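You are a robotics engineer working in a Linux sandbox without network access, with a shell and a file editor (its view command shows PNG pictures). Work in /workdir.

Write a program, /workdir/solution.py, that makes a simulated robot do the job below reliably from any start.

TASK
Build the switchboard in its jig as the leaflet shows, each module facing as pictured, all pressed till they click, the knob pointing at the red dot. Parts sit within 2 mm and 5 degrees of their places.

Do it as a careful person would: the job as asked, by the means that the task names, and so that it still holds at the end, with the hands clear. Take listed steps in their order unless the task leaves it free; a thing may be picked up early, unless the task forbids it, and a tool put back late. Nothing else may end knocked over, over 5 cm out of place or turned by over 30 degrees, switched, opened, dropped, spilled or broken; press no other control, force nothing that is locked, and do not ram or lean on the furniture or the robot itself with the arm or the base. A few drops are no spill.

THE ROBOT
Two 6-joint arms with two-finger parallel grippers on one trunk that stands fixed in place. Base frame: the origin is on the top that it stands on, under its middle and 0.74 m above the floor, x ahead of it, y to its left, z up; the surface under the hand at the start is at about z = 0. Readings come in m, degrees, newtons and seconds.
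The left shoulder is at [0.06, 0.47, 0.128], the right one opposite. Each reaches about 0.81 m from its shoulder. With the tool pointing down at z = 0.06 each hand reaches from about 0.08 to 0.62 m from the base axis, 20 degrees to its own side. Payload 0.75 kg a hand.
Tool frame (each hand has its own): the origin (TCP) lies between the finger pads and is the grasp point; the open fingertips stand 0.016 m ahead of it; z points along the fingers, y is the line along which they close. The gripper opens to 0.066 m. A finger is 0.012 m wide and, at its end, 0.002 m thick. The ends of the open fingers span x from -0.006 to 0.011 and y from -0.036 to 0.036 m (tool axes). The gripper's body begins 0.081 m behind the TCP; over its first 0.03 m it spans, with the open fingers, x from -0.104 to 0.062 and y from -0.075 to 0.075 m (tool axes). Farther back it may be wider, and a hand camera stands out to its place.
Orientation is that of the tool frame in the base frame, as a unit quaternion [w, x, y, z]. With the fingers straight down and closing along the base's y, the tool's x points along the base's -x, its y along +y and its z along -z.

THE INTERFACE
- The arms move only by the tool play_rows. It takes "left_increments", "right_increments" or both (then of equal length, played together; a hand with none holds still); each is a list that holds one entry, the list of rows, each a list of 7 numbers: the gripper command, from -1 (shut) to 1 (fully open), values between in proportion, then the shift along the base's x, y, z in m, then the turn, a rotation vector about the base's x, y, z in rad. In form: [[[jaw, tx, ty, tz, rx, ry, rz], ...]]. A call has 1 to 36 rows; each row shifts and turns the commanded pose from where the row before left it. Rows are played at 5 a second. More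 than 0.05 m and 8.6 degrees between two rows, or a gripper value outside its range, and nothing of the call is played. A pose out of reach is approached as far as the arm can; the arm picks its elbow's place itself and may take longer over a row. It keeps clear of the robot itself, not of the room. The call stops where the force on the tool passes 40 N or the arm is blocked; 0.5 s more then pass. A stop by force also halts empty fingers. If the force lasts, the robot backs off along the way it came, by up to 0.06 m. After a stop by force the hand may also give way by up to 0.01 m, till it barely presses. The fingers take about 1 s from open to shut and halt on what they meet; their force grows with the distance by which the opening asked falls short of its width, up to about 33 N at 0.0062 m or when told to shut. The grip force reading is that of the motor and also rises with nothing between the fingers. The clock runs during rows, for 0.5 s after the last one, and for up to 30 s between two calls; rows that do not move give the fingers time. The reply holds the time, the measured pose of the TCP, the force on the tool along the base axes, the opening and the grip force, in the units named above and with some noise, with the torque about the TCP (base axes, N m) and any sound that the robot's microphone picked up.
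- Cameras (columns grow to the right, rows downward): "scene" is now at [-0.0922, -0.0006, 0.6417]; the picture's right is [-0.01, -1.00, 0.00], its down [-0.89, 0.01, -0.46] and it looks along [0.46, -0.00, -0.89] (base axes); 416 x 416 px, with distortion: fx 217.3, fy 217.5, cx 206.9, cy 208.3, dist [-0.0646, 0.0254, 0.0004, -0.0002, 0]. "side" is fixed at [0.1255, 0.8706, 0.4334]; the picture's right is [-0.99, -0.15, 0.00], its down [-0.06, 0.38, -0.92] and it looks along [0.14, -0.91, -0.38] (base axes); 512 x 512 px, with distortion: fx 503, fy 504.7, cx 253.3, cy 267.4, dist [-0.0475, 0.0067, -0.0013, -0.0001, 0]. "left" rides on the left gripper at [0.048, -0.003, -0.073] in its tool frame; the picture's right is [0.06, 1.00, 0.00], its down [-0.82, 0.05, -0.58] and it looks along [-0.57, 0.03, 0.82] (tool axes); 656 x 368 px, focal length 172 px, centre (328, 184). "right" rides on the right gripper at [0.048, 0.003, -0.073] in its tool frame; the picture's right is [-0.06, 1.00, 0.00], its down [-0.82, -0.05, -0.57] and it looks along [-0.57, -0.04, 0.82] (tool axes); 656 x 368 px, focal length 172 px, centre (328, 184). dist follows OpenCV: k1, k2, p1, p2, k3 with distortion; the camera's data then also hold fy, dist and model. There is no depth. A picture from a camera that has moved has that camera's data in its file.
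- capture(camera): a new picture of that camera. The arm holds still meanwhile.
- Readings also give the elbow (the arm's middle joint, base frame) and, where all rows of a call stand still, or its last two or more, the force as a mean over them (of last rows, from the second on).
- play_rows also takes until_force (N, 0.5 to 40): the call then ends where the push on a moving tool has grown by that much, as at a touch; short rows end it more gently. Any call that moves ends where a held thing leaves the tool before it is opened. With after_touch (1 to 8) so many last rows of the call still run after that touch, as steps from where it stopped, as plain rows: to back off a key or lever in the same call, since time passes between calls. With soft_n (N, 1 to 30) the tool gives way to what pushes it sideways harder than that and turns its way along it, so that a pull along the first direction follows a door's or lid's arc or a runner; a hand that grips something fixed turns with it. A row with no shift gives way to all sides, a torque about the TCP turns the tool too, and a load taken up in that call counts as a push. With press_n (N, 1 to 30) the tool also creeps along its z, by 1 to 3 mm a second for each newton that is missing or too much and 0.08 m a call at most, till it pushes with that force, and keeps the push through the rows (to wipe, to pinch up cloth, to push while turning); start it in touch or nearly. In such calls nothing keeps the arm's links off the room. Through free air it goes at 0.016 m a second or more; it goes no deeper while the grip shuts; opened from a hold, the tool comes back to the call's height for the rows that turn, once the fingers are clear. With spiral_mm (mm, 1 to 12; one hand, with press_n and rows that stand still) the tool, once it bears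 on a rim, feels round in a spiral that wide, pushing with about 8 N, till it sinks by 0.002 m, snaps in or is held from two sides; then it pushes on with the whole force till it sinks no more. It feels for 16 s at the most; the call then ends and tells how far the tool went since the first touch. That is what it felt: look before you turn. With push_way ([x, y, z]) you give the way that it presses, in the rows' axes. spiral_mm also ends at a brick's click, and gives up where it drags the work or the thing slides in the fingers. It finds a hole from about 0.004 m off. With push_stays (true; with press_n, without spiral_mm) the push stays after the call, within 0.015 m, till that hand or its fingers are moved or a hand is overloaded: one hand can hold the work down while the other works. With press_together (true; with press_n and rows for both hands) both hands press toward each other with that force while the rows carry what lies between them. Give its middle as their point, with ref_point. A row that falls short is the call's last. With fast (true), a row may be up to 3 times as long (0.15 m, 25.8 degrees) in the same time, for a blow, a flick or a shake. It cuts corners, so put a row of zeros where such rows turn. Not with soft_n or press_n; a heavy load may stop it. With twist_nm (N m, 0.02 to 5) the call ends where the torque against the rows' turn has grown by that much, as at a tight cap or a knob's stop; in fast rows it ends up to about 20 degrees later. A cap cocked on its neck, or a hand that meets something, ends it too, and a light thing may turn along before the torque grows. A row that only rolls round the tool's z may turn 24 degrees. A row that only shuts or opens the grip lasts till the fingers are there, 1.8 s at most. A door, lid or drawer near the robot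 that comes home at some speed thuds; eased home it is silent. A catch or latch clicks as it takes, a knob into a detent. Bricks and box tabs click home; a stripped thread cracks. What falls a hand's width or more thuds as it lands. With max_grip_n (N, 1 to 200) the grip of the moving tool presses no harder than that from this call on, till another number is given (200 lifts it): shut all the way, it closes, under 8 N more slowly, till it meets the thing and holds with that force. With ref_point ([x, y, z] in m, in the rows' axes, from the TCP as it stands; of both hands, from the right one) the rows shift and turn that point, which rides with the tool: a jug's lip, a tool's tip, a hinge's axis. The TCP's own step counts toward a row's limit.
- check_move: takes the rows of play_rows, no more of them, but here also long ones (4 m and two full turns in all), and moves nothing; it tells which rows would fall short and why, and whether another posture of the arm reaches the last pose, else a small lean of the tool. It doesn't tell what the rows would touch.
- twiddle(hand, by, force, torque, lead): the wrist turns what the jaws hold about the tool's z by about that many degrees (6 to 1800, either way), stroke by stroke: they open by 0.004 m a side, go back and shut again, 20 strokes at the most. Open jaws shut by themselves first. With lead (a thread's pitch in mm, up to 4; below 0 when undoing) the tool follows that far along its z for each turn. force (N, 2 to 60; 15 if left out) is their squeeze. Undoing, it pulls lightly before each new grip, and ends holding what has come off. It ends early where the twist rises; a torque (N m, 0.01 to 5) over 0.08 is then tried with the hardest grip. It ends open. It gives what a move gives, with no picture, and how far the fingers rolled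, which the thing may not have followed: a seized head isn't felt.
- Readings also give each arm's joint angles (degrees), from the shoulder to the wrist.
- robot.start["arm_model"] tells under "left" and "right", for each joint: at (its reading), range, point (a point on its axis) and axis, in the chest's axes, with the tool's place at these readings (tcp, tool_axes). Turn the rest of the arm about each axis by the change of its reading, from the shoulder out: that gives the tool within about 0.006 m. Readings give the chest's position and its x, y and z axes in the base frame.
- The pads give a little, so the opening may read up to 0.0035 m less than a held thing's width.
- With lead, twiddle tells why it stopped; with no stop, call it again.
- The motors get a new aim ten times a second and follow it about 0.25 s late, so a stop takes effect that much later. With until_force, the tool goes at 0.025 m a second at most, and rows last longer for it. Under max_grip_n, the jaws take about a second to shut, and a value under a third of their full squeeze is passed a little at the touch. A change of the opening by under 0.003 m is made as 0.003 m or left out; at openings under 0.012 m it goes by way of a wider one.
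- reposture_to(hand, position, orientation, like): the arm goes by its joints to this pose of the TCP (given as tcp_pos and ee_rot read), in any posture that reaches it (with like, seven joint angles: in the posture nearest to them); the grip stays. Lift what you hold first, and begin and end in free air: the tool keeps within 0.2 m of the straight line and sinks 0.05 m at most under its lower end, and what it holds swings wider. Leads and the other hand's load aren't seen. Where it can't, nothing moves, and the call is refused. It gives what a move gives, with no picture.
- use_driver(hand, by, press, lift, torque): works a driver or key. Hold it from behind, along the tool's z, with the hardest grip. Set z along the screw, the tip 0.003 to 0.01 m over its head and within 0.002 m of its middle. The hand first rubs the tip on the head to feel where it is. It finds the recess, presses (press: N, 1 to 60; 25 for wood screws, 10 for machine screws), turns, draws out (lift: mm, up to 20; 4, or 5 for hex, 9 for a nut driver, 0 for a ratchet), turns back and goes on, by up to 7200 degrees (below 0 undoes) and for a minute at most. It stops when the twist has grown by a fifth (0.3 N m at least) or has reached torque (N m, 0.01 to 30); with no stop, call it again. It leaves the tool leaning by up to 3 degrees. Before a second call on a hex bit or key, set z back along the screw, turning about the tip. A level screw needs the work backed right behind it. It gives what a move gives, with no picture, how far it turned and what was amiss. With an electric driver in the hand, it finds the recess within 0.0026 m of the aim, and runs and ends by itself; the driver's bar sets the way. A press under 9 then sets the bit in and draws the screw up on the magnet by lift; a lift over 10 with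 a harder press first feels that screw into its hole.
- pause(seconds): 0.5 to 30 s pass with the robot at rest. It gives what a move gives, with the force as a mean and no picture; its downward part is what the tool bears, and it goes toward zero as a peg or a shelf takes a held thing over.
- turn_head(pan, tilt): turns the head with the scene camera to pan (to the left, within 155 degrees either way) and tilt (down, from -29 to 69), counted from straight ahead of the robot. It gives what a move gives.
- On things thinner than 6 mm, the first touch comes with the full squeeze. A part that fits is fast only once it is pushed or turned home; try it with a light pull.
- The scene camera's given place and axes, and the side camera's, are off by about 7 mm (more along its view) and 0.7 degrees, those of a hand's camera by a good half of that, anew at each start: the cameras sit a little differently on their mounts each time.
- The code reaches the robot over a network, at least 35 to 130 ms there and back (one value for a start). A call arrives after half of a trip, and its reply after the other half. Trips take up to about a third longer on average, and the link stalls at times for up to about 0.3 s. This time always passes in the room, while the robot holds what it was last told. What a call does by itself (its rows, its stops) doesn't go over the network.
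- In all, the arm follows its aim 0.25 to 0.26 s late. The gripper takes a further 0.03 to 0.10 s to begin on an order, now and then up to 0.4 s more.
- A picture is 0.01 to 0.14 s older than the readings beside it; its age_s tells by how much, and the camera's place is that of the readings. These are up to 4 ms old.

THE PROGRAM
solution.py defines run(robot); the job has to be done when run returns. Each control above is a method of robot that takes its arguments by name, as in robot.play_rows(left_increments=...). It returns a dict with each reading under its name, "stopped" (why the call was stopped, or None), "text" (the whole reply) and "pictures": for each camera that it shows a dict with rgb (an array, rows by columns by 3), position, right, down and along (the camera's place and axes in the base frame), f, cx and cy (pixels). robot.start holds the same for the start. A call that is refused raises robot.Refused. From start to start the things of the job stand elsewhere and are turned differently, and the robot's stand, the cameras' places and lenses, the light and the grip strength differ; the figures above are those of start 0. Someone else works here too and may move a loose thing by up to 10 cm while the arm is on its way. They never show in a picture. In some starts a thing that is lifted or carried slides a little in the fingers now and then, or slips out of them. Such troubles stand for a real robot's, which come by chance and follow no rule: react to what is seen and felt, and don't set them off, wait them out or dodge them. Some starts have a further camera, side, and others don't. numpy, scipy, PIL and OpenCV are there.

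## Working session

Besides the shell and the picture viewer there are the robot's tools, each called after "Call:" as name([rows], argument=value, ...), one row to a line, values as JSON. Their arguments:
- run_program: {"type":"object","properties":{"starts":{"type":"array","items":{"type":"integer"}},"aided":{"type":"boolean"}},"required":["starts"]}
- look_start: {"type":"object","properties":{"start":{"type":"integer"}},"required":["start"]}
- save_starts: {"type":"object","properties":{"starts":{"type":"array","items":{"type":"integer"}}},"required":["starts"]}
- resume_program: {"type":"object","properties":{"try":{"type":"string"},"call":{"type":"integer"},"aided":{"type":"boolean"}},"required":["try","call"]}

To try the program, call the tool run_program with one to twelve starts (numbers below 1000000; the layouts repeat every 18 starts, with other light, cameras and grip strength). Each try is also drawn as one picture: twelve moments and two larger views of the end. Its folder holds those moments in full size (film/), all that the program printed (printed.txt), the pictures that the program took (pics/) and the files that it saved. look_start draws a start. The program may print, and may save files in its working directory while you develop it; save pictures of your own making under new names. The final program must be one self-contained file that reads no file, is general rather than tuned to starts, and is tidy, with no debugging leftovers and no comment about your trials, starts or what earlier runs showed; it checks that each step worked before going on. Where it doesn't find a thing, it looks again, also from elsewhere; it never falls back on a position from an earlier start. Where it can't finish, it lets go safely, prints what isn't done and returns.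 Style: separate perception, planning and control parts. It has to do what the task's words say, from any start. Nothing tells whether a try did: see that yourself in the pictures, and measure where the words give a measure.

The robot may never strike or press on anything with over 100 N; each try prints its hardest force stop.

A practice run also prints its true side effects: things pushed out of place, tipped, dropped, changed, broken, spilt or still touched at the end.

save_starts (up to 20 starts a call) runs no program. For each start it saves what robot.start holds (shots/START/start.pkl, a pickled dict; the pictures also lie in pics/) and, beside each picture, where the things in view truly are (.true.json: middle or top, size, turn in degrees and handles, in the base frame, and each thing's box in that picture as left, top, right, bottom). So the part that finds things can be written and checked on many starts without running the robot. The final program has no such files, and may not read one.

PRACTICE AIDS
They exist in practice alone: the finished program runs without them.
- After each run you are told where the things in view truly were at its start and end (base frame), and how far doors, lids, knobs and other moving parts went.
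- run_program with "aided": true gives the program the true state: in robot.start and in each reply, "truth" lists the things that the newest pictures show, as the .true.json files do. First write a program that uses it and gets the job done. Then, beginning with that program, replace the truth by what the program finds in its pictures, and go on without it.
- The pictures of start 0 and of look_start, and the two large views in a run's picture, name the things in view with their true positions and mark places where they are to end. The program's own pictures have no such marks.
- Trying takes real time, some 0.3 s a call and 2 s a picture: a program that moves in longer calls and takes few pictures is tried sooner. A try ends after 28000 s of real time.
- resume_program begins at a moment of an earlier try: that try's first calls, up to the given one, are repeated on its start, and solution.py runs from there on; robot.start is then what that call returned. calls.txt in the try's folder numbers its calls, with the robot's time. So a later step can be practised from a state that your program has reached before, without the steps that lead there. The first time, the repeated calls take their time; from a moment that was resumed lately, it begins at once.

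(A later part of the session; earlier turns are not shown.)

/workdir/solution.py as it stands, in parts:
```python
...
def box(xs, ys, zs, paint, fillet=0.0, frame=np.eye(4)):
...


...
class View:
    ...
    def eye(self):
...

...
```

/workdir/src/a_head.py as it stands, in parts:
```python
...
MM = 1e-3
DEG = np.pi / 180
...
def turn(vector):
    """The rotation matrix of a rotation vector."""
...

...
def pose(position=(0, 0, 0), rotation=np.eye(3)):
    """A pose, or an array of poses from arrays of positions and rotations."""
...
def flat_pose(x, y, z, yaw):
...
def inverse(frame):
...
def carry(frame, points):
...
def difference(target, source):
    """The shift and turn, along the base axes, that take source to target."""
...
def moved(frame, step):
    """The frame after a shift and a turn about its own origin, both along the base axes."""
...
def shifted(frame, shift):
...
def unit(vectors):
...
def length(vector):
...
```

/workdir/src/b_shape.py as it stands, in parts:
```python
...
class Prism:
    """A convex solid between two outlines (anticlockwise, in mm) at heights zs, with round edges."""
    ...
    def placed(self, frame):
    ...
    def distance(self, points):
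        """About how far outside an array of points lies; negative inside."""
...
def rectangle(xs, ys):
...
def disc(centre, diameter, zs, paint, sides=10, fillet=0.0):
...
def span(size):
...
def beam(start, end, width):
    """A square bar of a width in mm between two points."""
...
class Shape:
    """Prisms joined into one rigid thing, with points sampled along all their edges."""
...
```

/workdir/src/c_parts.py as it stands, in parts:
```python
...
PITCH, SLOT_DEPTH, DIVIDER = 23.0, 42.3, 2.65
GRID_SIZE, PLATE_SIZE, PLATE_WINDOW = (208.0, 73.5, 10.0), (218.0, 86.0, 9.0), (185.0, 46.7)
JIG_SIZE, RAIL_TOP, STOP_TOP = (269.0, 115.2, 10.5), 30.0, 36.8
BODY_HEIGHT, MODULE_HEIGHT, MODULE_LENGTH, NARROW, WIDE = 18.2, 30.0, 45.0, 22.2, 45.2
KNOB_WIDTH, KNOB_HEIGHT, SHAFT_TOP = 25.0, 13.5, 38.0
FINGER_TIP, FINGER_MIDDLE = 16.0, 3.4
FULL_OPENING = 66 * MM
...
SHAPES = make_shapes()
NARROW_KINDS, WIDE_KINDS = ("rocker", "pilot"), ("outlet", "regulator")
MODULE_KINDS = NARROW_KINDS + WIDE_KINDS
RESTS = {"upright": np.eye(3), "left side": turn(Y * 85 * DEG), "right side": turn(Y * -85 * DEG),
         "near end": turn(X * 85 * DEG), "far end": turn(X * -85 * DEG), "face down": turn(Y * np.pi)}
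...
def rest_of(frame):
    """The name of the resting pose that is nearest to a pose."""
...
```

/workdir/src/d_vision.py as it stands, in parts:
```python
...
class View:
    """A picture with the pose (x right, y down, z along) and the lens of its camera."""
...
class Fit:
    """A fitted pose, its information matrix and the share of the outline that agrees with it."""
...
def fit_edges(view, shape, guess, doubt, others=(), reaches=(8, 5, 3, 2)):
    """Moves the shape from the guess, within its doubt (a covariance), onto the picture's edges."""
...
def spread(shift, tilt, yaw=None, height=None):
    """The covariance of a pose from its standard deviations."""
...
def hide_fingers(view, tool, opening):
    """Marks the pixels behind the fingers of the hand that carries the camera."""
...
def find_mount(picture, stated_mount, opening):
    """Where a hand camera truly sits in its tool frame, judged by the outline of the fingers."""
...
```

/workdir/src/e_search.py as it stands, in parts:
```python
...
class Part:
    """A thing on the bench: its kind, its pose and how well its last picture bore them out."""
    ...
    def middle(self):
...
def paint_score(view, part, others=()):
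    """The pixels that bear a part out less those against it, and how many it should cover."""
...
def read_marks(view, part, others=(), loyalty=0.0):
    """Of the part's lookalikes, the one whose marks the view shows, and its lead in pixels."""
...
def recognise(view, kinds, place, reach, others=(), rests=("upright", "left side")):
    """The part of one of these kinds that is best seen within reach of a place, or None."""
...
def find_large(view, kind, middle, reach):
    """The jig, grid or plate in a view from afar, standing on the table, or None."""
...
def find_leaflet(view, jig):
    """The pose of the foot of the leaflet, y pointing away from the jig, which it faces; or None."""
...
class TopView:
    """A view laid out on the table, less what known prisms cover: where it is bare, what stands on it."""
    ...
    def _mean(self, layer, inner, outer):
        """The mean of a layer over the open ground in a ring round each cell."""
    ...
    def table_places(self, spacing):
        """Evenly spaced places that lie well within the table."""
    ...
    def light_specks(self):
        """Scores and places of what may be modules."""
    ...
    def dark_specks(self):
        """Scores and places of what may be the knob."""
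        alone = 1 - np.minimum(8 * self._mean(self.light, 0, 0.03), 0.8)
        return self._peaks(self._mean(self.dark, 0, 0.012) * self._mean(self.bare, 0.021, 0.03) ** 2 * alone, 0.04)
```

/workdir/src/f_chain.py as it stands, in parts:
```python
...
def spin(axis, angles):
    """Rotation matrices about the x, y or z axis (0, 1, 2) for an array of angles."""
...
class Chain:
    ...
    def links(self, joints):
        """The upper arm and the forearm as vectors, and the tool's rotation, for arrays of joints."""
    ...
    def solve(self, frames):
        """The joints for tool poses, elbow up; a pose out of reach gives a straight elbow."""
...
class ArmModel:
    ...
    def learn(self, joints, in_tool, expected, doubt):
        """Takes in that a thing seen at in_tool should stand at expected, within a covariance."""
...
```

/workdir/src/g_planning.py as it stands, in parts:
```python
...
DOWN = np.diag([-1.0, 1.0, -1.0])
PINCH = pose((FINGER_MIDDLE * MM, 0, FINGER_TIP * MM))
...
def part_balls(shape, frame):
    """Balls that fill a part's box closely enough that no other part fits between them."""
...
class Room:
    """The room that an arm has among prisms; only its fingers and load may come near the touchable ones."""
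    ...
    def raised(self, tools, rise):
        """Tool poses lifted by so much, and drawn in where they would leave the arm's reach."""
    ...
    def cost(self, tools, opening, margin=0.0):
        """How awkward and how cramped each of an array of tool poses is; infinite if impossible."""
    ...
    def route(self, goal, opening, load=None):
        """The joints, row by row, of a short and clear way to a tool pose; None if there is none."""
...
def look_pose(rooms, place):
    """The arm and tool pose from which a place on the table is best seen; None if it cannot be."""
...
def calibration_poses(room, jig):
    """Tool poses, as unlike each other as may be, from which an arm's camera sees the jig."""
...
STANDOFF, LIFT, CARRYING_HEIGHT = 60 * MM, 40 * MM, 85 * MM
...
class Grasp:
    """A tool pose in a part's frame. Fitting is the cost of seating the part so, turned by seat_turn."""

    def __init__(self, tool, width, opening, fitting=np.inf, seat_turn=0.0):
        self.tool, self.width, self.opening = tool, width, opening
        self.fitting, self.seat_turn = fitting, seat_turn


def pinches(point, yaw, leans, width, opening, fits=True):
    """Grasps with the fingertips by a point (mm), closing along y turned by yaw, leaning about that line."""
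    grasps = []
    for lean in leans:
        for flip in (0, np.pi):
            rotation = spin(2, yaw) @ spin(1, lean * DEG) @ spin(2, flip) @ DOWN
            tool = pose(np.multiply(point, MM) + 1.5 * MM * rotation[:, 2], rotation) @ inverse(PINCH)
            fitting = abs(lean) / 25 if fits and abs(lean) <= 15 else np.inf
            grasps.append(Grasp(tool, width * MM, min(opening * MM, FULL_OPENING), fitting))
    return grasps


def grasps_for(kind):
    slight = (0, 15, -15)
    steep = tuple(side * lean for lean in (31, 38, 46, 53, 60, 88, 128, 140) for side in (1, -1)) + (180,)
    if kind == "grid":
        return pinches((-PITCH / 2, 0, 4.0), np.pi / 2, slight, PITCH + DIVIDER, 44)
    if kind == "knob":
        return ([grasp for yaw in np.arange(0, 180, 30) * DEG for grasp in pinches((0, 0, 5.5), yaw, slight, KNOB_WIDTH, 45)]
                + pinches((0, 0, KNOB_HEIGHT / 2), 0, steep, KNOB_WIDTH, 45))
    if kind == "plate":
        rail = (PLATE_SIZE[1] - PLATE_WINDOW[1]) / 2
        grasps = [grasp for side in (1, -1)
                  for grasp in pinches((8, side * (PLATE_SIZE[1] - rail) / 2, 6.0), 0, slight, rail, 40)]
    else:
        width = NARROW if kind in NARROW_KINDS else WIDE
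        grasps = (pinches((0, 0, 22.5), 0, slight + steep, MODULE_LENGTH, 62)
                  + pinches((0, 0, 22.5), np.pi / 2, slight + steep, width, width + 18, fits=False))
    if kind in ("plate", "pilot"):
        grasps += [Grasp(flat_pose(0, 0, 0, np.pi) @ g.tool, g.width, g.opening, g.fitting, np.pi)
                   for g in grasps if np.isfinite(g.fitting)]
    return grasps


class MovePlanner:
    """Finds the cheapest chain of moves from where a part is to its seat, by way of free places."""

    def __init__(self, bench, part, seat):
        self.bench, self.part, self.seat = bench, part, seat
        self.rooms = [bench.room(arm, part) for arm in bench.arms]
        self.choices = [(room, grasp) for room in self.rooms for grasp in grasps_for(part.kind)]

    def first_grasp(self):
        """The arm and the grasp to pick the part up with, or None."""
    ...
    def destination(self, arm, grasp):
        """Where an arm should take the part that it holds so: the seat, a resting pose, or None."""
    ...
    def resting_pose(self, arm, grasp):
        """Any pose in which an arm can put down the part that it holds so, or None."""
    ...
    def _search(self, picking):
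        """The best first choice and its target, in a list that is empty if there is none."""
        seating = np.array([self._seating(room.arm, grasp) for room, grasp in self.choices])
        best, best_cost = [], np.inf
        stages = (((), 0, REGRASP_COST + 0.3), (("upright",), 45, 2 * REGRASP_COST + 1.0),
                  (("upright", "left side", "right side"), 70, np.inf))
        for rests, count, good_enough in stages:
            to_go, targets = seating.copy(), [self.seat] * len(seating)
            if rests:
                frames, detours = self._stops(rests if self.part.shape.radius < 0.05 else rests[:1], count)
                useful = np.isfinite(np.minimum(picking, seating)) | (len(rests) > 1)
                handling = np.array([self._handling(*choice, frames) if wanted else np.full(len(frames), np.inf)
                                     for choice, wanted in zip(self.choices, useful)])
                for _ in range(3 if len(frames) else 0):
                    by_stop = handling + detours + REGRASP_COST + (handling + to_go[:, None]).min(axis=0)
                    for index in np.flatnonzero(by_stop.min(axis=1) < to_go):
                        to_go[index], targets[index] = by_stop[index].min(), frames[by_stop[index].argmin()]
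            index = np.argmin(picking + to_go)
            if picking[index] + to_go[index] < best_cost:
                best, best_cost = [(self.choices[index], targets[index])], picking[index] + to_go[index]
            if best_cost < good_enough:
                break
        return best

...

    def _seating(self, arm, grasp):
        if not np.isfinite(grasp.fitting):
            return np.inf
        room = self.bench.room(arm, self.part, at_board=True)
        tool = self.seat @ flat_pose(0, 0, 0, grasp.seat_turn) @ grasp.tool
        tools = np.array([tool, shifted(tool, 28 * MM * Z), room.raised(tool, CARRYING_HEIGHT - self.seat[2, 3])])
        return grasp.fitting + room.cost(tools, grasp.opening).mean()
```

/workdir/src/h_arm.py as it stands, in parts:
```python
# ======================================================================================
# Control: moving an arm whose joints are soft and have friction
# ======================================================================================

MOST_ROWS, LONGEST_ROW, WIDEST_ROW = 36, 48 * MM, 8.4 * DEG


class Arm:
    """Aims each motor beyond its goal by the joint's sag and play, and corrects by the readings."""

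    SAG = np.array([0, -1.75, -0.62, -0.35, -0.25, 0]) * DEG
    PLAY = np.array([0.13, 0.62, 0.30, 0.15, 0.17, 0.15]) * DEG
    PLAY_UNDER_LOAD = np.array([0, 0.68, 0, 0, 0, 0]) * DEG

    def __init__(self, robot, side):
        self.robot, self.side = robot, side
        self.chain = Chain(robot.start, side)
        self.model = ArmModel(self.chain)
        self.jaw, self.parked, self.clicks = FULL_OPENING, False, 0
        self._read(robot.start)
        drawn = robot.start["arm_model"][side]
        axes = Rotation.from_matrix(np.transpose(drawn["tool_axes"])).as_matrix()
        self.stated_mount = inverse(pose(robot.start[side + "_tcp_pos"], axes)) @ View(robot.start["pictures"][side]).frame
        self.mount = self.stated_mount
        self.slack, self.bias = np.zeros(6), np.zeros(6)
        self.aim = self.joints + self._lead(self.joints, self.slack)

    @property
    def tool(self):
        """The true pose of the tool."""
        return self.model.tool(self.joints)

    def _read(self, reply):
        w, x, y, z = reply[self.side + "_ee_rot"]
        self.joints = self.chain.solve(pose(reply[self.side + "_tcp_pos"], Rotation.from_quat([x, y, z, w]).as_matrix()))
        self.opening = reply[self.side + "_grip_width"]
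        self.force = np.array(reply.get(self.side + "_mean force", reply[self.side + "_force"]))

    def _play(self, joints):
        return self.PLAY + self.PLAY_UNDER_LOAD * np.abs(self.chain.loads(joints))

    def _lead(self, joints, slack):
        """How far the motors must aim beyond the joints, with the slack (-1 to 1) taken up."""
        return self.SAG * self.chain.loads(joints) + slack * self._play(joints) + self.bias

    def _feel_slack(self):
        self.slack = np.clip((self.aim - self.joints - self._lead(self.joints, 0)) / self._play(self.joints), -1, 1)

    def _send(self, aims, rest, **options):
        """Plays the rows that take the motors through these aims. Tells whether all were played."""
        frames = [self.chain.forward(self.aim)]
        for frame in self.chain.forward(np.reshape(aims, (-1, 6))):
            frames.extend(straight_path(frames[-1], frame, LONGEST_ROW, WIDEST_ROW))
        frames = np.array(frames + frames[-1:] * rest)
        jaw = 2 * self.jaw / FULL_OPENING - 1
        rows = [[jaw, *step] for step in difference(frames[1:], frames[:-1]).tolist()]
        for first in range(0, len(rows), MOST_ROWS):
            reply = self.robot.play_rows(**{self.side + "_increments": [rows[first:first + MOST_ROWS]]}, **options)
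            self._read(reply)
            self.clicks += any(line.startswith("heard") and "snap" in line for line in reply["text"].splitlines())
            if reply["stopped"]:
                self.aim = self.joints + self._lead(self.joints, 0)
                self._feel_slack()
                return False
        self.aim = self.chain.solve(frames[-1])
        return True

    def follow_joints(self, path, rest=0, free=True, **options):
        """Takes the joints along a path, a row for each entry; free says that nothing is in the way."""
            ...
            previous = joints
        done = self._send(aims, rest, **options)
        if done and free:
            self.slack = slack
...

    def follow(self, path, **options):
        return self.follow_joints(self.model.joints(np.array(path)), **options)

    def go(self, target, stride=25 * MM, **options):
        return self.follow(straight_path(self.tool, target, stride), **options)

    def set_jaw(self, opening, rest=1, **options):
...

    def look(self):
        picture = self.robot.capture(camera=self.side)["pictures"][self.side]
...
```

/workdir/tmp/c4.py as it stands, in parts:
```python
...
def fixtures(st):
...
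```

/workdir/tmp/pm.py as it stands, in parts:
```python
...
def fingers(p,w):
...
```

```bash
cd /workdir && python3 - <<'E'
p='src/g_planning.py'; s=open(p).read()
s=s.replace('''    """A tool pose in a part's frame. Fitting is the cost of seating the part so, turned by seat_turn."""

    def __init__(self, tool, width, opening, fitting=np.inf, seat_turn=0.0):
        self.tool, self.width, self.opening = tool, width, opening
        self.fitting, self.seat_turn = fitting, seat_turn


def pinches(point, yaw, leans, width, opening, fits=True):''','''    """A tool pose in a part's frame, and the turns of the part in its seat for which it will do."""

    def __init__(self, tool, width, opening, seat_turns):
        self.tool, self.width, self.opening, self.seat_turns = tool, width, opening, seat_turns


def pinches(point, yaw, leans, width, opening, seat_turns=(0,)):''')
s=s.replace('''            fitting = abs(lean) / 25 if fits and abs(lean) <= 15 else np.inf
            grasps.append(Grasp(tool, width * MM, min(opening * MM, FULL_OPENING), fitting))
''','''            grasps.append(Grasp(tool, width * MM, opening * MM, seat_turns if abs(lean) <= 15 else ()))
''')
i=s.index('        grasps = [grasp for side in (1, -1)'); j=s.index('class MovePlanner')
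s=s[:i]+'''        return [grasp for x, seat_turn in ((8, 0), (-8, np.pi)) for side in (1, -1)
                for grasp in pinches((x, side * (PLATE_SIZE[1] - rail) / 2, 6.0), 0, slight, rail, 40, (seat_turn,))]
    width, seat_turns = NARROW if kind in NARROW_KINDS else WIDE, (0, np.pi) if kind == "pilot" else (0,)
    return (pinches((0, 0, 22.5), 0, slight + steep, MODULE_LENGTH, 62, seat_turns)
            + pinches((0, 0, 22.5), np.pi / 2, slight + steep, width, width + 18, ()))


def grasp_as_held(kind, tool):
    """The grasp for a tool pose seen in a part's frame; it will not do for seating if far from all planned ones."""
    grasps = grasps_for(kind)
    slips = [difference(tool @ PINCH, grasp.tool @ PINCH) / np.repeat([5 * MM, 16 * DEG], 3) for grasp in grasps]
    nearest = int(np.argmin(np.linalg.norm(slips, axis=1)))
    planned = grasps[nearest]
    return Grasp(tool, planned.width, planned.opening, planned.seat_turns if length(slips[nearest]) < 1.2 else ())


'''+s[j:]
i=s.index('    def _seating(')
s=s[:i]+'''    def _seating(self, arm, grasp):
        """The cost of seating the part with a grasp, and the part's pose in its seat."""
        options = [(np.inf, None)]
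        for seat_turn in grasp.seat_turns:
            room, seat = self.bench.room(arm, self.part, at_board=True), self.seat @ flat_pose(0, 0, 0, seat_turn)
            tool = seat @ grasp.tool
            tools = np.array([tool, shifted(tool, 28 * MM * Z), room.raised(tool, CARRYING_HEIGHT - seat[2, 3])])
            options.append((room.cost(tools, grasp.opening).mean() + 2.3 * length(tool[:2, 2]), seat))
        return min(options, key=lambda option: option[0])
'''
s=s.replace('''        seating = np.array([self._seating(room.arm, grasp) for room, grasp in self.choices])
''','''        seating, seats = zip(*(self._seating(room.arm, grasp) for room, grasp in self.choices))
''')
s=s.replace("to_go, targets = seating.copy(), [self.seat] * len(seating)","to_go, targets = np.array(seating), list(seats)")
s+='''

# ======================================================================================
# Planning: the order of the job, and how each part is led into its seat
# ======================================================================================

GRID_TOP = RAIL_TOP + GRID_SIZE[2]
MODULE_SEAT = GRID_TOP - 18.0
STEPS = [("grid", 0.0, RAIL_TOP), ("pilot", -3.5 * PITCH, MODULE_SEAT), ("rocker", -2.5 * PITCH, MODULE_SEAT),
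         ("rocker", -1.5 * PITCH, MODULE_SEAT), ("rocker", -0.5 * PITCH, MODULE_SEAT),
         ("regulator", PITCH, MODULE_SEAT), ("outlet", 3 * PITCH, MODULE_SEAT), ("plate", 0.0, GRID_TOP),
         ("knob", PITCH, MODULE_SEAT + MODULE_HEIGHT + 0.5)]


class Entry:
    """A way into a seat, one corner first: that corner dips in well clear, slides home and guides the rest.

    Each key gives, in mm, how far the corner is clear in x and in y and how deep under the rim it is,
    and what share of the rise the opposite edges still have in x and in y.
    """

    def __init__(self, size, rim, rise, keys, is_window=False):
        self.size, self.rim, self.rise, self.keys = np.array(size), rim, np.array(rise), np.array(keys, float)
        self.is_window = is_window

    def _pose(self, key, corner):
        slope = key[3:] * self.rise / self.size * corner
        rotation, low = turn([-slope[1], slope[0], 0]), np.r_[self.size / 2 * corner, 0]
        clear = key[:2] * corner * (1 if self.is_window else -1)
        return pose((low + np.r_[clear, self.rim - key[2]] - rotation @ low) * MM, rotation)

    def poses(self, corner):
        """The part's poses in its seat's frame, from above the rim until it is well in."""
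        keys = [self.keys[0]]
        for start, end in zip(self.keys, self.keys[1:]):
            change = np.abs(end - start) * np.r_[1, 1, 0.7, self.rise]
            keys.extend(np.linspace(start, end, int(change.max() / 1.1) + 2)[1:])
        return np.array([self._pose(key, np.array(corner)) for key in keys])


MODULE_KEYS = [(-1, 1.5, -14, 1, 1), (-0.5, 1.5, -9, 1, 1), (1, 1.5, -3, 1, 1), (1, 1.5, 2.5, 1, 1), (-2.7, -2.7, 2.5, 1, 1),
               (-2.7, -2.7, 7, 0.4, 0.4), (-1.5, -1.5, 8.5, 0, 0), (0, 0, 11, 0, 0)]
FRAME_KEYS = [(1.5, 1.8, -11, 1, 1), (1.5, 1.8, 4, 1, 1), (-2.7, 1.8, 4, 1, 1), (-2.7, 1.8, 4.5, 0, 1),
              (-1, -2.7, 4.5, 0, 1), (-0.5, -1.5, 5.5, 0, 0), (0, 0, 6, 0, 0)]
ENTRIES = {
    "grid": Entry(GRID_SIZE[:2], STOP_TOP - RAIL_TOP, (7, 8), FRAME_KEYS),
    "plate": Entry(PLATE_WINDOW, MODULE_SEAT + MODULE_HEIGHT - GRID_TOP, (7, 7), FRAME_KEYS, is_window=True),
    "knob": Entry((5.6, 5.6), SHAFT_TOP - MODULE_HEIGHT - 0.5, (0, 0), [(0, 0, -9, 0, 0), (0, 0, 5, 0, 0)], is_window=True),
    **dict.fromkeys(NARROW_KINDS, Entry((NARROW - 3, 41.3), GRID_TOP - MODULE_SEAT, (3.5, 5), MODULE_KEYS)),
    **dict.fromkeys(WIDE_KINDS, Entry((WIDE - 3, 41.3), GRID_TOP - MODULE_SEAT, (5, 5), MODULE_KEYS)),
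}
'''
open(p,'w').write(s)

p='src/h_arm.py'; s=open(p).read()
s=s.replace('''            self.clicks += any(line.startswith("heard") and "snap" in line for line in reply["text"].splitlines())
''','''            self.clicks += any(sound in str(reply.get("heard")) for sound in ("snap", "click"))
''')
s=s.replace('''class Arm:
''','''class Mishap(Exception):
    """Something went otherwise than planned; the step can be tried again."""


class Unfinished(Exception):
    """The job cannot go on."""


class Arm:
''')
s=s.replace("self.jaw, self.parked, self.clicks = FULL_OPENING, False, 0\n","self.jaw, self.parked, self.clicks = FULL_OPENING, False, 0\n        self.part, self.grasp = None, None\n")
s=s.replace('''Tells whether all were played."""''','''A stop is a mishap."""''')
s=s.replace('''                return False
        self.aim = self.chain.solve(frames[-1])
        return True
''','''                raise Mishap(reply["stopped"])
        self.aim = self.chain.solve(frames[-1])
''')
s=s.replace('''        done = self._send(aims, rest, **options)
        if done and free:''','''        self._send(aims, rest, **options)
        if free:''')
s=s.replace('''            self._feel_slack()
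        return done
''','''            self._feel_slack()
''')
s=s.replace("        return self.follow_joints(self.model","        self.follow_joints(self.model").replace("        return self.follow(straight","        self.follow(straight")
s=s.replace('''    def _read(self, reply):''','''    @property
    def has_hold(self):
        """Whether the fingers are still kept apart by the part that they took."""
        return self.part is not None and self.opening > self.grasp.width - 7 * MM

    def prisms(self):
        """The arm as it stands, for the other arm to avoid."""
        upper, fore, _ = self.chain.links(self.joints)
        elbow = self.chain.shoulder + upper
        return [beam(self.chain.shoulder, elbow, 75), beam(elbow, elbow + fore, 75),
                box((-104, 66), span(160), (-240, FINGER_TIP), "finger", frame=self.tool)]

    def _read(self, reply):''')
open(p,'w').write(s)
E
cat > src/e_track.py <<'E'
def settled(frame):
    """The pose with its tilt taken out, if it is close to a resting pose."""
    up = frame[:3, :3] @ RESTS[rest_of(frame)][2]
    return pose(frame[:3, 3], turn(np.cross(up, Z)) @ frame[:3, :3]) if up[2] > np.cos(8 * DEG) else frame


def refit(view, part, doubt, reach, others=()):
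    """The part as a view shows it within reach of where it was, its marks read anew; or None."""
    sight = unit(part.middle - view.eye)
    across = unit(np.cross(sight, view.frame[:3, 0]))
    best, best_agreement = None, 0.0
    for radius in np.arange(0, reach + 1e-6, 7 * MM):
        for angle in np.linspace(0, 2 * np.pi, 1 + int(radius / (1.2 * MM)), endpoint=False):
            guess = shifted(part.frame, radius * turn(sight * angle) @ across)
            fit = fit_edges(view, part.shape, guess, doubt, others, (10, 7, 4, 3, 2))
            if fit.agreement > 0.45:
                found = Part(part.kind, fit.frame)
                found.score, area = paint_score(view, found, others)
                if found.score > 0.1 * area > 0 and (best is None or found.score > best.score):
                    best, best_agreement = found, fit.agreement
        if best_agreement > 0.8:
            break
    if best is None:
        return None
    best = read_marks(view, best, others, loyalty=12)[0]
    fit = fit_edges(view, best.shape, best.frame, doubt, others, (3, 2))
    return Part(best.kind, fit.frame, fit.agreement) if fit.agreement > 0.55 else None
E
cat > src/g_bench.py <<'E'
# ======================================================================================
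# Planning: what is known of the bench
# ======================================================================================

class Speck:
    """A place where a thing of one of some kinds may lie."""

    def __init__(self, place, kinds, score):
        self.middle, self.kinds, self.score = place * (1, 1, 0), kinds, score

    @property
    def hull(self):
        return disc(self.middle[:2] / MM, 70, (0, 38), "white", 8)


class Bench:
    """The fixtures, the jig with what is fitted in it, the loose parts, and the specks not yet looked at."""

    def __init__(self, arms):
        self.arms = arms
        self.fixtures = [disc((0, 0), 116, (0, 55), "dark", 8), beam((0, 0, 0.03), (-0.25, 0, 0.55), 70)]
        for arm in arms:
            x, y = arm.chain.shoulder[:2] / MM
            self.fixtures += [disc((x, y), 230, (0, 25), "dark", 8), disc((x, y), 145, (0, 85), "dark", 8),
                              disc((x, y), 115, (0, 165), "dark", 8), box((x - 220, x), (y - 75, y + 75), (0, 65), "dark")]
        self.jig, self.board_shape = None, SHAPES["jig"]
        self.places = np.zeros((0, 3))
        self.loose, self.fitted, self.specks = [], [], []

    def set_jig(self, jig, leaflet):
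        """Takes the jig with its y axis towards the leaflet, which is the way the board is read."""
        away = carry(inverse(jig.frame), leaflet[:3, 3])[1] < 0
        self.jig = Part("jig", jig.frame @ flat_pose(0, 0, 0, np.pi * away))
        self.fixtures.append(Prism(rectangle(span(450), (0, 220)), rectangle(span(450), (100, 160)), (0, 290), "white",
                                   frame=leaflet))

    def add_fitted(self, part, seat):
        self.loose.remove(part)
        self.fitted.append(Part(part.kind, seat))
        to_jig = inverse(self.jig.frame)
        self.board_shape = Shape([prism.placed(to_jig @ each.frame) for each in self.fitted for prism in each.shape.prisms], 3.0)

    def forget(self, part):
        """Gives up a part's pose, keeping its place as the first to look at."""
        if part in self.loose:
            self.loose.remove(part)
            self.specks.append(Speck(part.middle, MODULE_KINDS if part.kind in MODULE_KINDS else (part.kind,), 2.0))

    def missing(self):
        """The kinds of which not all parts are accounted for."""
        known = [part.kind for part in self.loose + self.fitted]
        wanted = [step[0] for step in STEPS]
        return {kind for kind in wanted if known.count(kind) < wanted.count(kind)}

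    def board(self):
        return [self.jig] + self.fitted if self.jig else []

    def on_board(self, part):
        return self.jig.hull.distance(part.middle * (1, 1, 0) + 0.01 * Z) < 0

    def solids(self, without=None):
        """Shapes and poses of the known things, as a camera would see them."""
        return [part.solid for part in self.board() + self.loose if part is not without]

    def cover(self):
        """Prisms round everything known."""
        return (self.fixtures + [part.hull for part in self.board() + self.loose]
                + [prism for arm in self.arms if arm.parked for prism in arm.prisms()])

    def room(self, arm, without=None, at_board=False):
        things = [part for part in self.loose if part is not without] + [speck for speck in self.specks if speck.score > 0.3]
        prisms = (self.fixtures + [thing.hull for thing in things]
                  + [prism for other in self.arms if other is not arm and other.parked for prism in other.prisms()])
        board = [part.hull for part in self.board()]
        return Room(arm, prisms, board) if at_board else Room(arm, prisms + board)
E
cat > src/i_job.py <<'E'
# ======================================================================================
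# Control: taking the hands about the bench
# ======================================================================================

class Driver:
    """Moves one arm at a time along clear routes, the other one parked."""

    def __init__(self, bench):
        self.bench = bench

    def travel(self, arm, goal, opening=None):
        for other in self.bench.arms:
            if other is not arm:
                self.park(other)
        self._drive(arm, goal, arm.jaw if opening is None else opening)

    def park(self, arm):
        if not arm.parked:
            self._drive(arm, pose(arm.chain.shoulder * (1, 1, 0) + (0.25, 0, 0.26), DOWN), arm.jaw)
            arm.parked = True

    def back_off(self, arm, way, distance):
        arm.go(shifted(arm.tool, way * distance), stride=12 * MM)

    def _drive(self, arm, goal, opening):
        load = part_balls(arm.part.shape, inverse(arm.grasp.tool)) if arm.part else None
        path = self.bench.room(arm, arm.part).route(goal, max(opening, arm.opening), load)
        if path is None:
            raise Mishap("no clear way")
        arm.jaw, arm.parked = opening, False
        arm.follow_joints(path, rest=1)


# ======================================================================================
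# Control: looking for things
# ======================================================================================

HEAD_POSES = ((0, 62), (-25, 55), (25, 55), (0, 48), (0, 69))


class Scout:
    """Takes pictures and keeps the bench's knowledge up to date with them."""

    def __init__(self, robot, bench, driver):
        self.robot, self.bench, self.driver = robot, bench, driver

    def find_jig(self):
        for head in HEAD_POSES:
            view = self._scene(*head)
            jig = find_large(view, "jig", (0.28, 0, 0), 0.35)
            leaflet = find_leaflet(view, jig.frame) if jig else None
            if leaflet is not None:
                self.bench.set_jig(jig, leaflet)
                self.bench.places = self._take_in(view).table_places(0.03)
                return
        raise Unfinished("the jig and its leaflet were not found")

    def calibrate(self, arm):
        """Learns how the arm and its camera differ from their readings, by views of the jig."""
        jig, best_mount = self.bench.jig, 0.0
        for tool in calibration_poses(self.bench.room(arm), jig.frame):
            self.driver.travel(arm, tool, FULL_OPENING)
            picture = arm.capture()
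            if not arm.model.sightings and best_mount < 0.9:
                mount, agreement = find_mount(picture, arm.stated_mount, arm.opening)
                if agreement > best_mount:
                    arm.mount, best_mount = mount, agreement
                if best_mount < 0.7:
                    continue
            view = arm.view(picture)
            fit = find_jig_closely(view, jig.frame, rough=len(arm.model.sightings) < 2)
            if fit.agreement > 0.7:
                doubt = np.linalg.inv(fit.information + np.linalg.inv(spread(0.05, 20 * DEG))) + spread(0.6 * MM, 0.25 * DEG)
                arm.model.learn(arm.joints, inverse(arm.tool) @ fit.frame, jig.frame, doubt)

    def take_stock(self):
        """Looks closely at the specks, as long as they may be parts that are missing."""
        while self._inspect_next(self.bench.missing(), 0.2):
            pass

    def find(self, kind):
        """A loose part of a kind: the nearest known one, or else one that further looks turn up."""
        searches = self._searches()
        while True:
            parts = [part for part in self.bench.loose if part.kind == kind]
            if parts:
                return min(parts, key=lambda part: length(part.middle - self.bench.jig.middle))
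            if not self._inspect_next({kind}, 0.1) and not next(searches, False):
                raise Unfinished(f"the {kind} was not found")

    def track(self, arm, part, reach):
        """Looks at a part before the hand. Tells whether it is much as it was thought to be."""
        doubt = spread(4 * MM + reach / 2, 1.5 * DEG, 6 * DEG, 5 * MM)
        seen = refit(arm.look(), Part(part.kind, settled(part.frame)), doubt, reach, self.bench.solids(part))
        if seen is None:
            self.bench.forget(part)
            raise Mishap(f"the {part.kind} is not where it was")
        change = difference(seen.frame, part.frame)
        as_thought = seen.kind == part.kind and length(change[:3]) < 15 * MM and length(change[3:]) < 12 * DEG
        part.kind, part.frame = seen.kind, seen.frame
        return as_thought

    def check_hold(self, arm, view, others):
        """Measures how the part sits in the fingers."""
        part = arm.part
        part.frame = arm.tool @ inverse(arm.grasp.tool)
        seen = refit(view, part, spread(3 * MM, 5 * DEG), 7 * MM, others) if arm.has_hold else None
        if seen is None:
            raise Mishap(f"the {part.kind} is not in the fingers as it should be")
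        part.kind, part.frame = seen.kind, seen.frame
        arm.grasp = grasp_as_held(part.kind, inverse(part.frame) @ arm.tool)

    def sight(self, arm, part, board):
        """Looks at a part at the board, held or not. Gives the board's pose as this picture has it."""
        view, shape = arm.look(), self.bench.board_shape

        def behind(frame):
            return [(SHAPES["jig"], frame)] * bool(self.bench.fitted)

        if arm.part:
            self.check_hold(arm, view, [(shape, board)] + behind(board))
        fit = fit_edges(view, shape, board, spread(4 * MM, 1 * DEG), [part.solid] + behind(board), (9, 6, 4, 2))
        if fit.agreement < 0.5:
            raise Mishap("the board is not seen clearly")
        if not arm.part:
            guess = Part(part.kind, fit.frame @ inverse(board) @ part.frame)
            seen = refit(view, guess, spread(2 * MM, 3 * DEG, height=4 * MM), 7 * MM, [(shape, fit.frame)] + behind(fit.frame))
            if seen is None:
                self.bench.forget(part)
                raise Mishap(f"the {part.kind} is not seen on the board")
            part.kind, part.frame = seen.kind, seen.frame
        return fit.frame

    def _scene(self, pan, tilt):
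        for arm in self.bench.arms:
            self.driver.park(arm)
        self.robot.turn_head(pan=pan, tilt=tilt)
        return View(self.robot.capture(camera="scene")["pictures"]["scene"])

    def _take_in(self, view):
        """Notes the large parts and the specks in a view of the whole table."""
        for kind in sorted(self.bench.missing() & {"grid", "plate"}):
            part = find_large(view, kind, (0.25, 0, 0), 0.55)
            self.bench.loose += [part] if part else []
        top = TopView(view, self.bench.cover())
        self._note_specks(top, 0.035)
        return top

    def _note_specks(self, top, apart):
        for kinds, specks in ((MODULE_KINDS, top.light_specks()), (("knob",), top.dark_specks())):
            for score, place in specks:
                known = [part for part in self.bench.loose if part.shape.radius < 0.05] + self.bench.specks
                if all(length((thing.middle - place)[:2]) > apart for thing in known):
                    self.bench.specks.append(Speck(place, kinds, score))

    def _searches(self):
        """Ever wider ways of turning up specks."""
        for head in HEAD_POSES[:3]:
            self._take_in(self._scene(*head))
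            yield True
        for part in [part for part in self.bench.loose if part.kind in MODULE_KINDS]:
            self.bench.forget(part)
        yield True
        spots = []
        for place in sorted(self.bench.places, key=lambda place: length(place - self.bench.jig.middle)):
            spots += [place] if all(length(place - spot) > 0.14 for spot in spots) else []
        for spot in spots:
            self.bench.specks.append(Speck(spot, tuple(self.bench.missing()), 0.15))
            yield True

    def _inspect_next(self, kinds, least_score):
        """Looks at the likeliest speck that may be of these kinds. Tells whether there was one."""
        specks = [speck for speck in self.bench.specks if kinds & set(speck.kinds) and speck.score > least_score]
        if not specks:
            return False
        active = [arm.tool[:3, 3] for arm in self.bench.arms if not arm.parked] or [self.bench.jig.middle]
        speck = max(specks, key=lambda speck: min(speck.score, 0.4) + (speck.score > 1) - 0.3 * length(speck.middle - active[0]))
        look = look_pose([self.bench.room(arm) for arm in self.bench.arms], speck.middle)
        try:
            if look is not None:
                self.driver.travel(*look, FULL_OPENING)
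        finally:
            self.bench.specks.remove(speck)
        if look is not None:
            self._examine(look[0].look(), speck)
        return True

    def _examine(self, view, speck):
        """Recognises what lies at and round a speck in a hand camera's view."""
        for kind in sorted(self.bench.missing() & set(speck.kinds) & {"grid", "plate"}):
            part = recognise(view, [kind], speck.middle, 0.13, self.bench.solids())
            self.bench.loose += [part] if part else []
        low, high = speck.middle[:2] - 0.2, speck.middle[:2] + 0.2
        top = TopView(view, self.bench.cover(), low, high)
        for kinds, found in ((MODULE_KINDS, top.light_specks()), (("knob",), top.dark_specks())):
            for _, place in sorted(found, key=lambda each: -each[0]):
                taken = any(part.hull.distance(place + 0.01 * Z) < 5 * MM for part in self.bench.loose)
                if length(place - speck.middle) < 0.06 and not taken and self.bench.missing() & set(kinds):
                    part = recognise(view, kinds, place, 0.02, self.bench.solids())
                    if part:
                        self.bench.loose.append(part)
                        self.bench.specks = [other for other in self.bench.specks if other.score > 1
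                                             or length((other.middle - part.middle)[:2]) > 0.03]
        self._note_specks(TopView(view, self.bench.cover(), low, high), 0.04)


# ======================================================================================
# Control: handling the parts
# ======================================================================================

HARDEST_PUSH = 33.0
AIM_OFFSETS = np.array([(0, 0, 0), (1, 1, 0), (-1, -1, 0), (1, -1, 0), (-1, 1, 0)]) * MM
PRESS_OPENINGS = {"grid": 56 * MM, "plate": 64 * MM, "knob": 14 * MM, **dict.fromkeys(MODULE_KINDS, 39 * MM)}


class Fitter:
    """Picks parts up, puts them down, and seats them."""

    def __init__(self, bench, driver, scout):
        self.bench, self.driver, self.scout = bench, driver, scout

    def pick(self, arm, part, grasp):
        """Takes the part, unless it turns out to lie otherwise than the grasp was planned for."""
        self.driver.travel(arm, part.frame @ grasp.tool @ pose(-STANDOFF * Z), grasp.opening)
        if not self.scout.track(arm, part, 21 * MM):
            return
        arm.go(part.frame @ grasp.tool @ pose(-22 * MM * Z), stride=12 * MM, rest=1)
        if not self.scout.track(arm, part, 7 * MM):
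            self.driver.back_off(arm, -arm.tool[:3, 2], STANDOFF / 2)
            return
        arm.go(part.frame @ grasp.tool, stride=4 * MM, rest=1)
        arm.set_jaw(0)
        if abs(arm.opening - grasp.width) > 5 * MM:
            arm.set_jaw(grasp.opening)
            raise Mishap(f"the fingers missed the {part.kind}")
        arm.part, arm.grasp = part, grasp
        arm.go(self.bench.room(arm).raised(arm.tool, LIFT), stride=10 * MM, rest=1)
        self.scout.check_hold(arm, arm.look(), self.bench.solids(part))

    def put_down(self, arm, frame):
        """Lowers the held part at a resting pose until the table bears it, and lets go."""
        part = arm.part
        self.driver.travel(arm, self.bench.room(arm).raised(frame @ arm.grasp.tool, LIFT))
        self.scout.check_hold(arm, arm.look(), self.bench.solids(part))
        arm.go(shifted(frame @ arm.grasp.tool, 7 * MM * Z), stride=7 * MM)
        start = arm.tool
        for drop in np.arange(3, 22, 3) * MM:
            arm.follow([shifted(start, (1.5 * MM - drop) * Z), shifted(start, -drop * Z)], free=False)
            if arm.tool[2, 3] - (start[2, 3] - drop) > 2.2 * MM:
                break
        part.frame = settled(arm.tool @ inverse(arm.grasp.tool))
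        self._let_go(arm, arm.grasp.opening)
        self.driver.back_off(arm, -arm.tool[:3, 2], STANDOFF)

    def seat(self, arm, seat):
        """Leads the held part into its seat, presses it home and makes sure of it."""
        part, board = arm.part, self.bench.jig.frame
        in_board, clicks = inverse(board) @ seat, arm.clicks
        above = self.bench.room(arm).raised(seat @ arm.grasp.tool, CARRYING_HEIGHT - seat[2, 3])
        self.driver.travel(arm, above)
        board = self._enter(arm, in_board, board)
        if part.kind != "plate":
            self._push(arm, board @ in_board @ arm.grasp.tool, 3 * MM if part.kind == "grid" else 20 * MM)
        part.frame = board @ in_board
        self._let_go(arm, arm.opening + (4 if part.kind == "plate" else 10) * MM)
        self.driver.back_off(arm, Z, LIFT)
        for _ in range(3):
            board = self.scout.sight(arm, part, board)
            offset = difference(inverse(board @ in_board) @ part.frame, np.eye(4))
            if length(offset[:2]) > 2.5 * MM or length(offset[3:]) > 8 * DEG or offset[2] > ENTRIES[part.kind].rim * MM:
                raise Mishap(f"the {part.kind} is not in its seat")
            if offset[2] < 2 * MM and (arm.clicks > clicks or part.kind == "grid"):
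                self.bench.add_fitted(part, seat)
                return
            board = self._press(arm, part, in_board, board)
        raise Mishap(f"the {part.kind} does not click home")

    def _enter(self, arm, in_board, board):
        """Tries until the held part is well into its seat. Gives the board's pose as last seen."""
        part, kind = arm.part, arm.part.kind
        entry = ENTRIES[kind]
        way = entry.poses((1, -np.sign((in_board @ arm.grasp.tool)[1, 3]) if kind == "plate" else 1))
        for offset in AIM_OFFSETS:
            for _ in range(3):
                before = arm.grasp.tool
                board = self.scout.sight(arm, part, board)
                if part.kind != kind or not arm.grasp.seat_turns or length(difference(arm.grasp.tool, before)[3:]) > 30 * DEG:
                    raise Mishap(f"the {kind} is not held fit for seating")
                start = board @ in_board @ shifted(way[0], offset)
                if length(difference(start, part.frame)[:3]) < 4 * MM:
                    break
                arm.go(start @ arm.grasp.tool, stride=7 * MM, rest=1)
            arm.follow(board @ in_board @ shifted(way[1:], offset) @ arm.grasp.tool, rest=1, free=False)
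            board = self.scout.sight(arm, part, board)
            reached = difference(inverse(board @ in_board) @ part.frame, way[-1])
            if reached[2] < 3 * MM and length(reached[:2]) < 1.8 * MM:
                return board
            arm.go(shifted(arm.tool, (way[0] - way[-1])[2, 3] * Z), stride=4 * MM, rest=1)
        raise Mishap(f"the {kind} does not enter its seat")

    @staticmethod
    def _push(arm, home, farthest):
        """Pushes the tool down to its home pose and aims on beyond it, until a click or the force limit."""
        clicks = arm.clicks
        if arm.tool[2, 3] > home[2, 3] + 3 * MM:
            arm.go(shifted(home, 2 * MM * Z), stride=2.5 * MM, free=False)
        for beyond in np.arange(0, farthest, 2 * MM):
            if arm.clicks > clicks or arm.force[2] > HARDEST_PUSH:
                break
            arm.follow([shifted(home, (1 * MM - beyond) * Z), shifted(home, -beyond * Z)], free=False)

    def _press(self, arm, part, in_board, board):
        """Presses a part that lies in its seat home with both fingertips."""
        top = pose((0, 0, (MODULE_HEIGHT * MM if part.kind in MODULE_KINDS else 2 * part.shape.half[2])))
        rotation = (inverse(board @ in_board) @ arm.tool)[:3, :3]
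        tips = min((pose(rotation=spin(2, flip) @ DOWN) for flip in (0, np.pi)), key=lambda tip: -tip[0, 0] * rotation[0, 0])
        home = in_board @ top @ tips @ inverse(PINCH)
        arm.jaw = PRESS_OPENINGS[part.kind]
        arm.go(shifted(board @ home, 25 * MM * Z), stride=10 * MM, rest=3)
        board = self.scout.sight(arm, part, board)
        arm.go(shifted(board @ home, 10 * MM * Z), stride=5 * MM)
        self._push(arm, board @ home, 20 * MM)
        self.driver.back_off(arm, Z, LIFT)
        return board

    @staticmethod
    def _let_go(arm, opening):
        arm.follow([arm.tool], free=False)
        arm.part, arm.grasp = None, None
        arm.set_jaw(opening)


# ======================================================================================
# The job
# ======================================================================================

MOST_TRIES = 14


class Job:
    def __init__(self, robot):
        self.bench = Bench([Arm(robot, side) for side in ("left", "right")])
        self.driver = Driver(self.bench)
        self.scout = Scout(robot, self.bench, self.driver)
        self.fitter = Fitter(self.bench, self.driver, self.scout)

    def build(self):
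        self.scout.find_jig()
        for arm in self.bench.arms:
            self.scout.calibrate(arm)
        self.scout.take_stock()
        for kind, x, z in STEPS:
            self._fit(kind, self.bench.jig.frame @ pose((x * MM, 0, z * MM)))

    def stand_back(self):
        for arm in self.bench.arms:
            self.driver.park(arm)

    def _fit(self, kind, seat):
        """Makes moves, and makes good their mishaps, until one more part is fitted."""
        count = len(self.bench.fitted)
        for _ in range(MOST_TRIES):
            try:
                self._move(kind, seat)
            except Mishap as mishap:
                print(f"{kind}: {mishap}")
                self._recover()
            if len(self.bench.fitted) > count:
                return
        raise Unfinished(f"the {kind} could not be fitted")

    def _move(self, kind, seat):
        """Picks a part up, or takes the held one to its seat or to a place on the way there."""
        for arm in self.bench.arms:
            if arm.part:
                planner = MovePlanner(self.bench, arm.part, seat)
                target = planner.destination(arm, arm.grasp) if arm.part.kind == kind else None
                if target is not None and np.allclose(target[:3, 3], seat[:3, 3]):
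                    return self.fitter.seat(arm, target)
                target = planner.resting_pose(arm, arm.grasp) if target is None else target
                if target is None:
                    raise Unfinished(f"there is no place for the {arm.part.kind}")
                return self.fitter.put_down(arm, target)
        part = self.scout.find(kind)
        choice = MovePlanner(self.bench, part, seat).first_grasp()
        if choice is None:
            self.bench.forget(part)
            raise Mishap(f"the {kind} cannot be taken as it lies")
        self.fitter.pick(choice[0], part, choice[1])

    def _recover(self):
        """Notes a part that has left the fingers, and gets the working hand up and clear."""
        for arm in self.bench.arms:
            if arm.part and not arm.has_hold:
                arm.part.frame = arm.tool @ inverse(arm.grasp.tool)
                self.bench.forget(arm.part)
                arm.part, arm.grasp = None, None
            if not arm.parked and arm.tool[2, 3] < 0.11:
                arm.go(self.bench.room(arm).raised(arm.tool, min(0.12 - arm.tool[2, 3], 0.07)), stride=10 * MM)


def run(robot):
    job = Job(robot)
    try:
        job.build()
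    except (Unfinished, Mishap) as reason:
        print("Not done:", ", ".join(step[0] for step in STEPS[len(job.bench.fitted):]), f"({reason})")
    job.stand_back()
E
python3 - <<'E'
p='/workdir/src/h_arm.py'; s=open(p).read()
i=s.index('    def look(self):')
s=s[:i]+'''    def capture(self):
        picture = self.robot.capture(camera=self.side)["pictures"][self.side]
        self.joints = self.chain.solve(View(picture).frame @ inverse(self.stated_mount))
        self._feel_slack()
        return picture

    def view(self, picture):
        view = View(picture, self.tool @ self.mount)
        hide_fingers(view, self.tool, self.opening)
        return view

    def look(self):
        return self.view(self.capture())
'''
open(p,'w').write(s)
p='/workdir/src/e_track.py'; s=open(p).read()
s+='''

def find_jig_closely(view, guess, rough):
    """The best fit of the jig in a hand camera's view, from guesses round a pose."""
    doubt = spread(20 * MM, 5 * DEG) if rough else spread(8 * MM, 3 * DEG)
    best = Fit(guess)
    for radius in (0, 15 * MM, 30 * MM):
        for yaw in (0, 6 * DEG, -6 * DEG):
            for angle in np.arange(0, 360, 60 if radius else 360) * DEG:
                step = np.array([radius * np.cos(angle), radius * np.sin(angle), 0, 0, 0, yaw])
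                fit = fit_edges(view, SHAPES["jig"], moved(guess, step), doubt, reaches=(12, 8, 5, 3, 2))
                best = max(best, fit, key=lambda each: each.agreement)
                if best.agreement > 0.88:
                    return best
    return best
'''
open(p,'w').write(s)
p='/workdir/src/e_search.py'; s=open(p).read()
s=s.replace('''        alone = 1 - np.minimum(8 * self._mean(self.light, 0, 0.03), 0.8)
''','''        alone = (1 - np.minimum(8 * self._mean(self.light, 0, 0.03), 0.8)) * cv2.erode(self.table, np.ones((13, 13)))
''')
open(p,'w').write(s)
E
ls src
```

```text
a_head.py
b_shape.py
c_parts.py
d_vision.py
e_search.py
e_track.py
f_chain.py
g_bench.py
g_planning.py
h_arm.py
i_job.py
```

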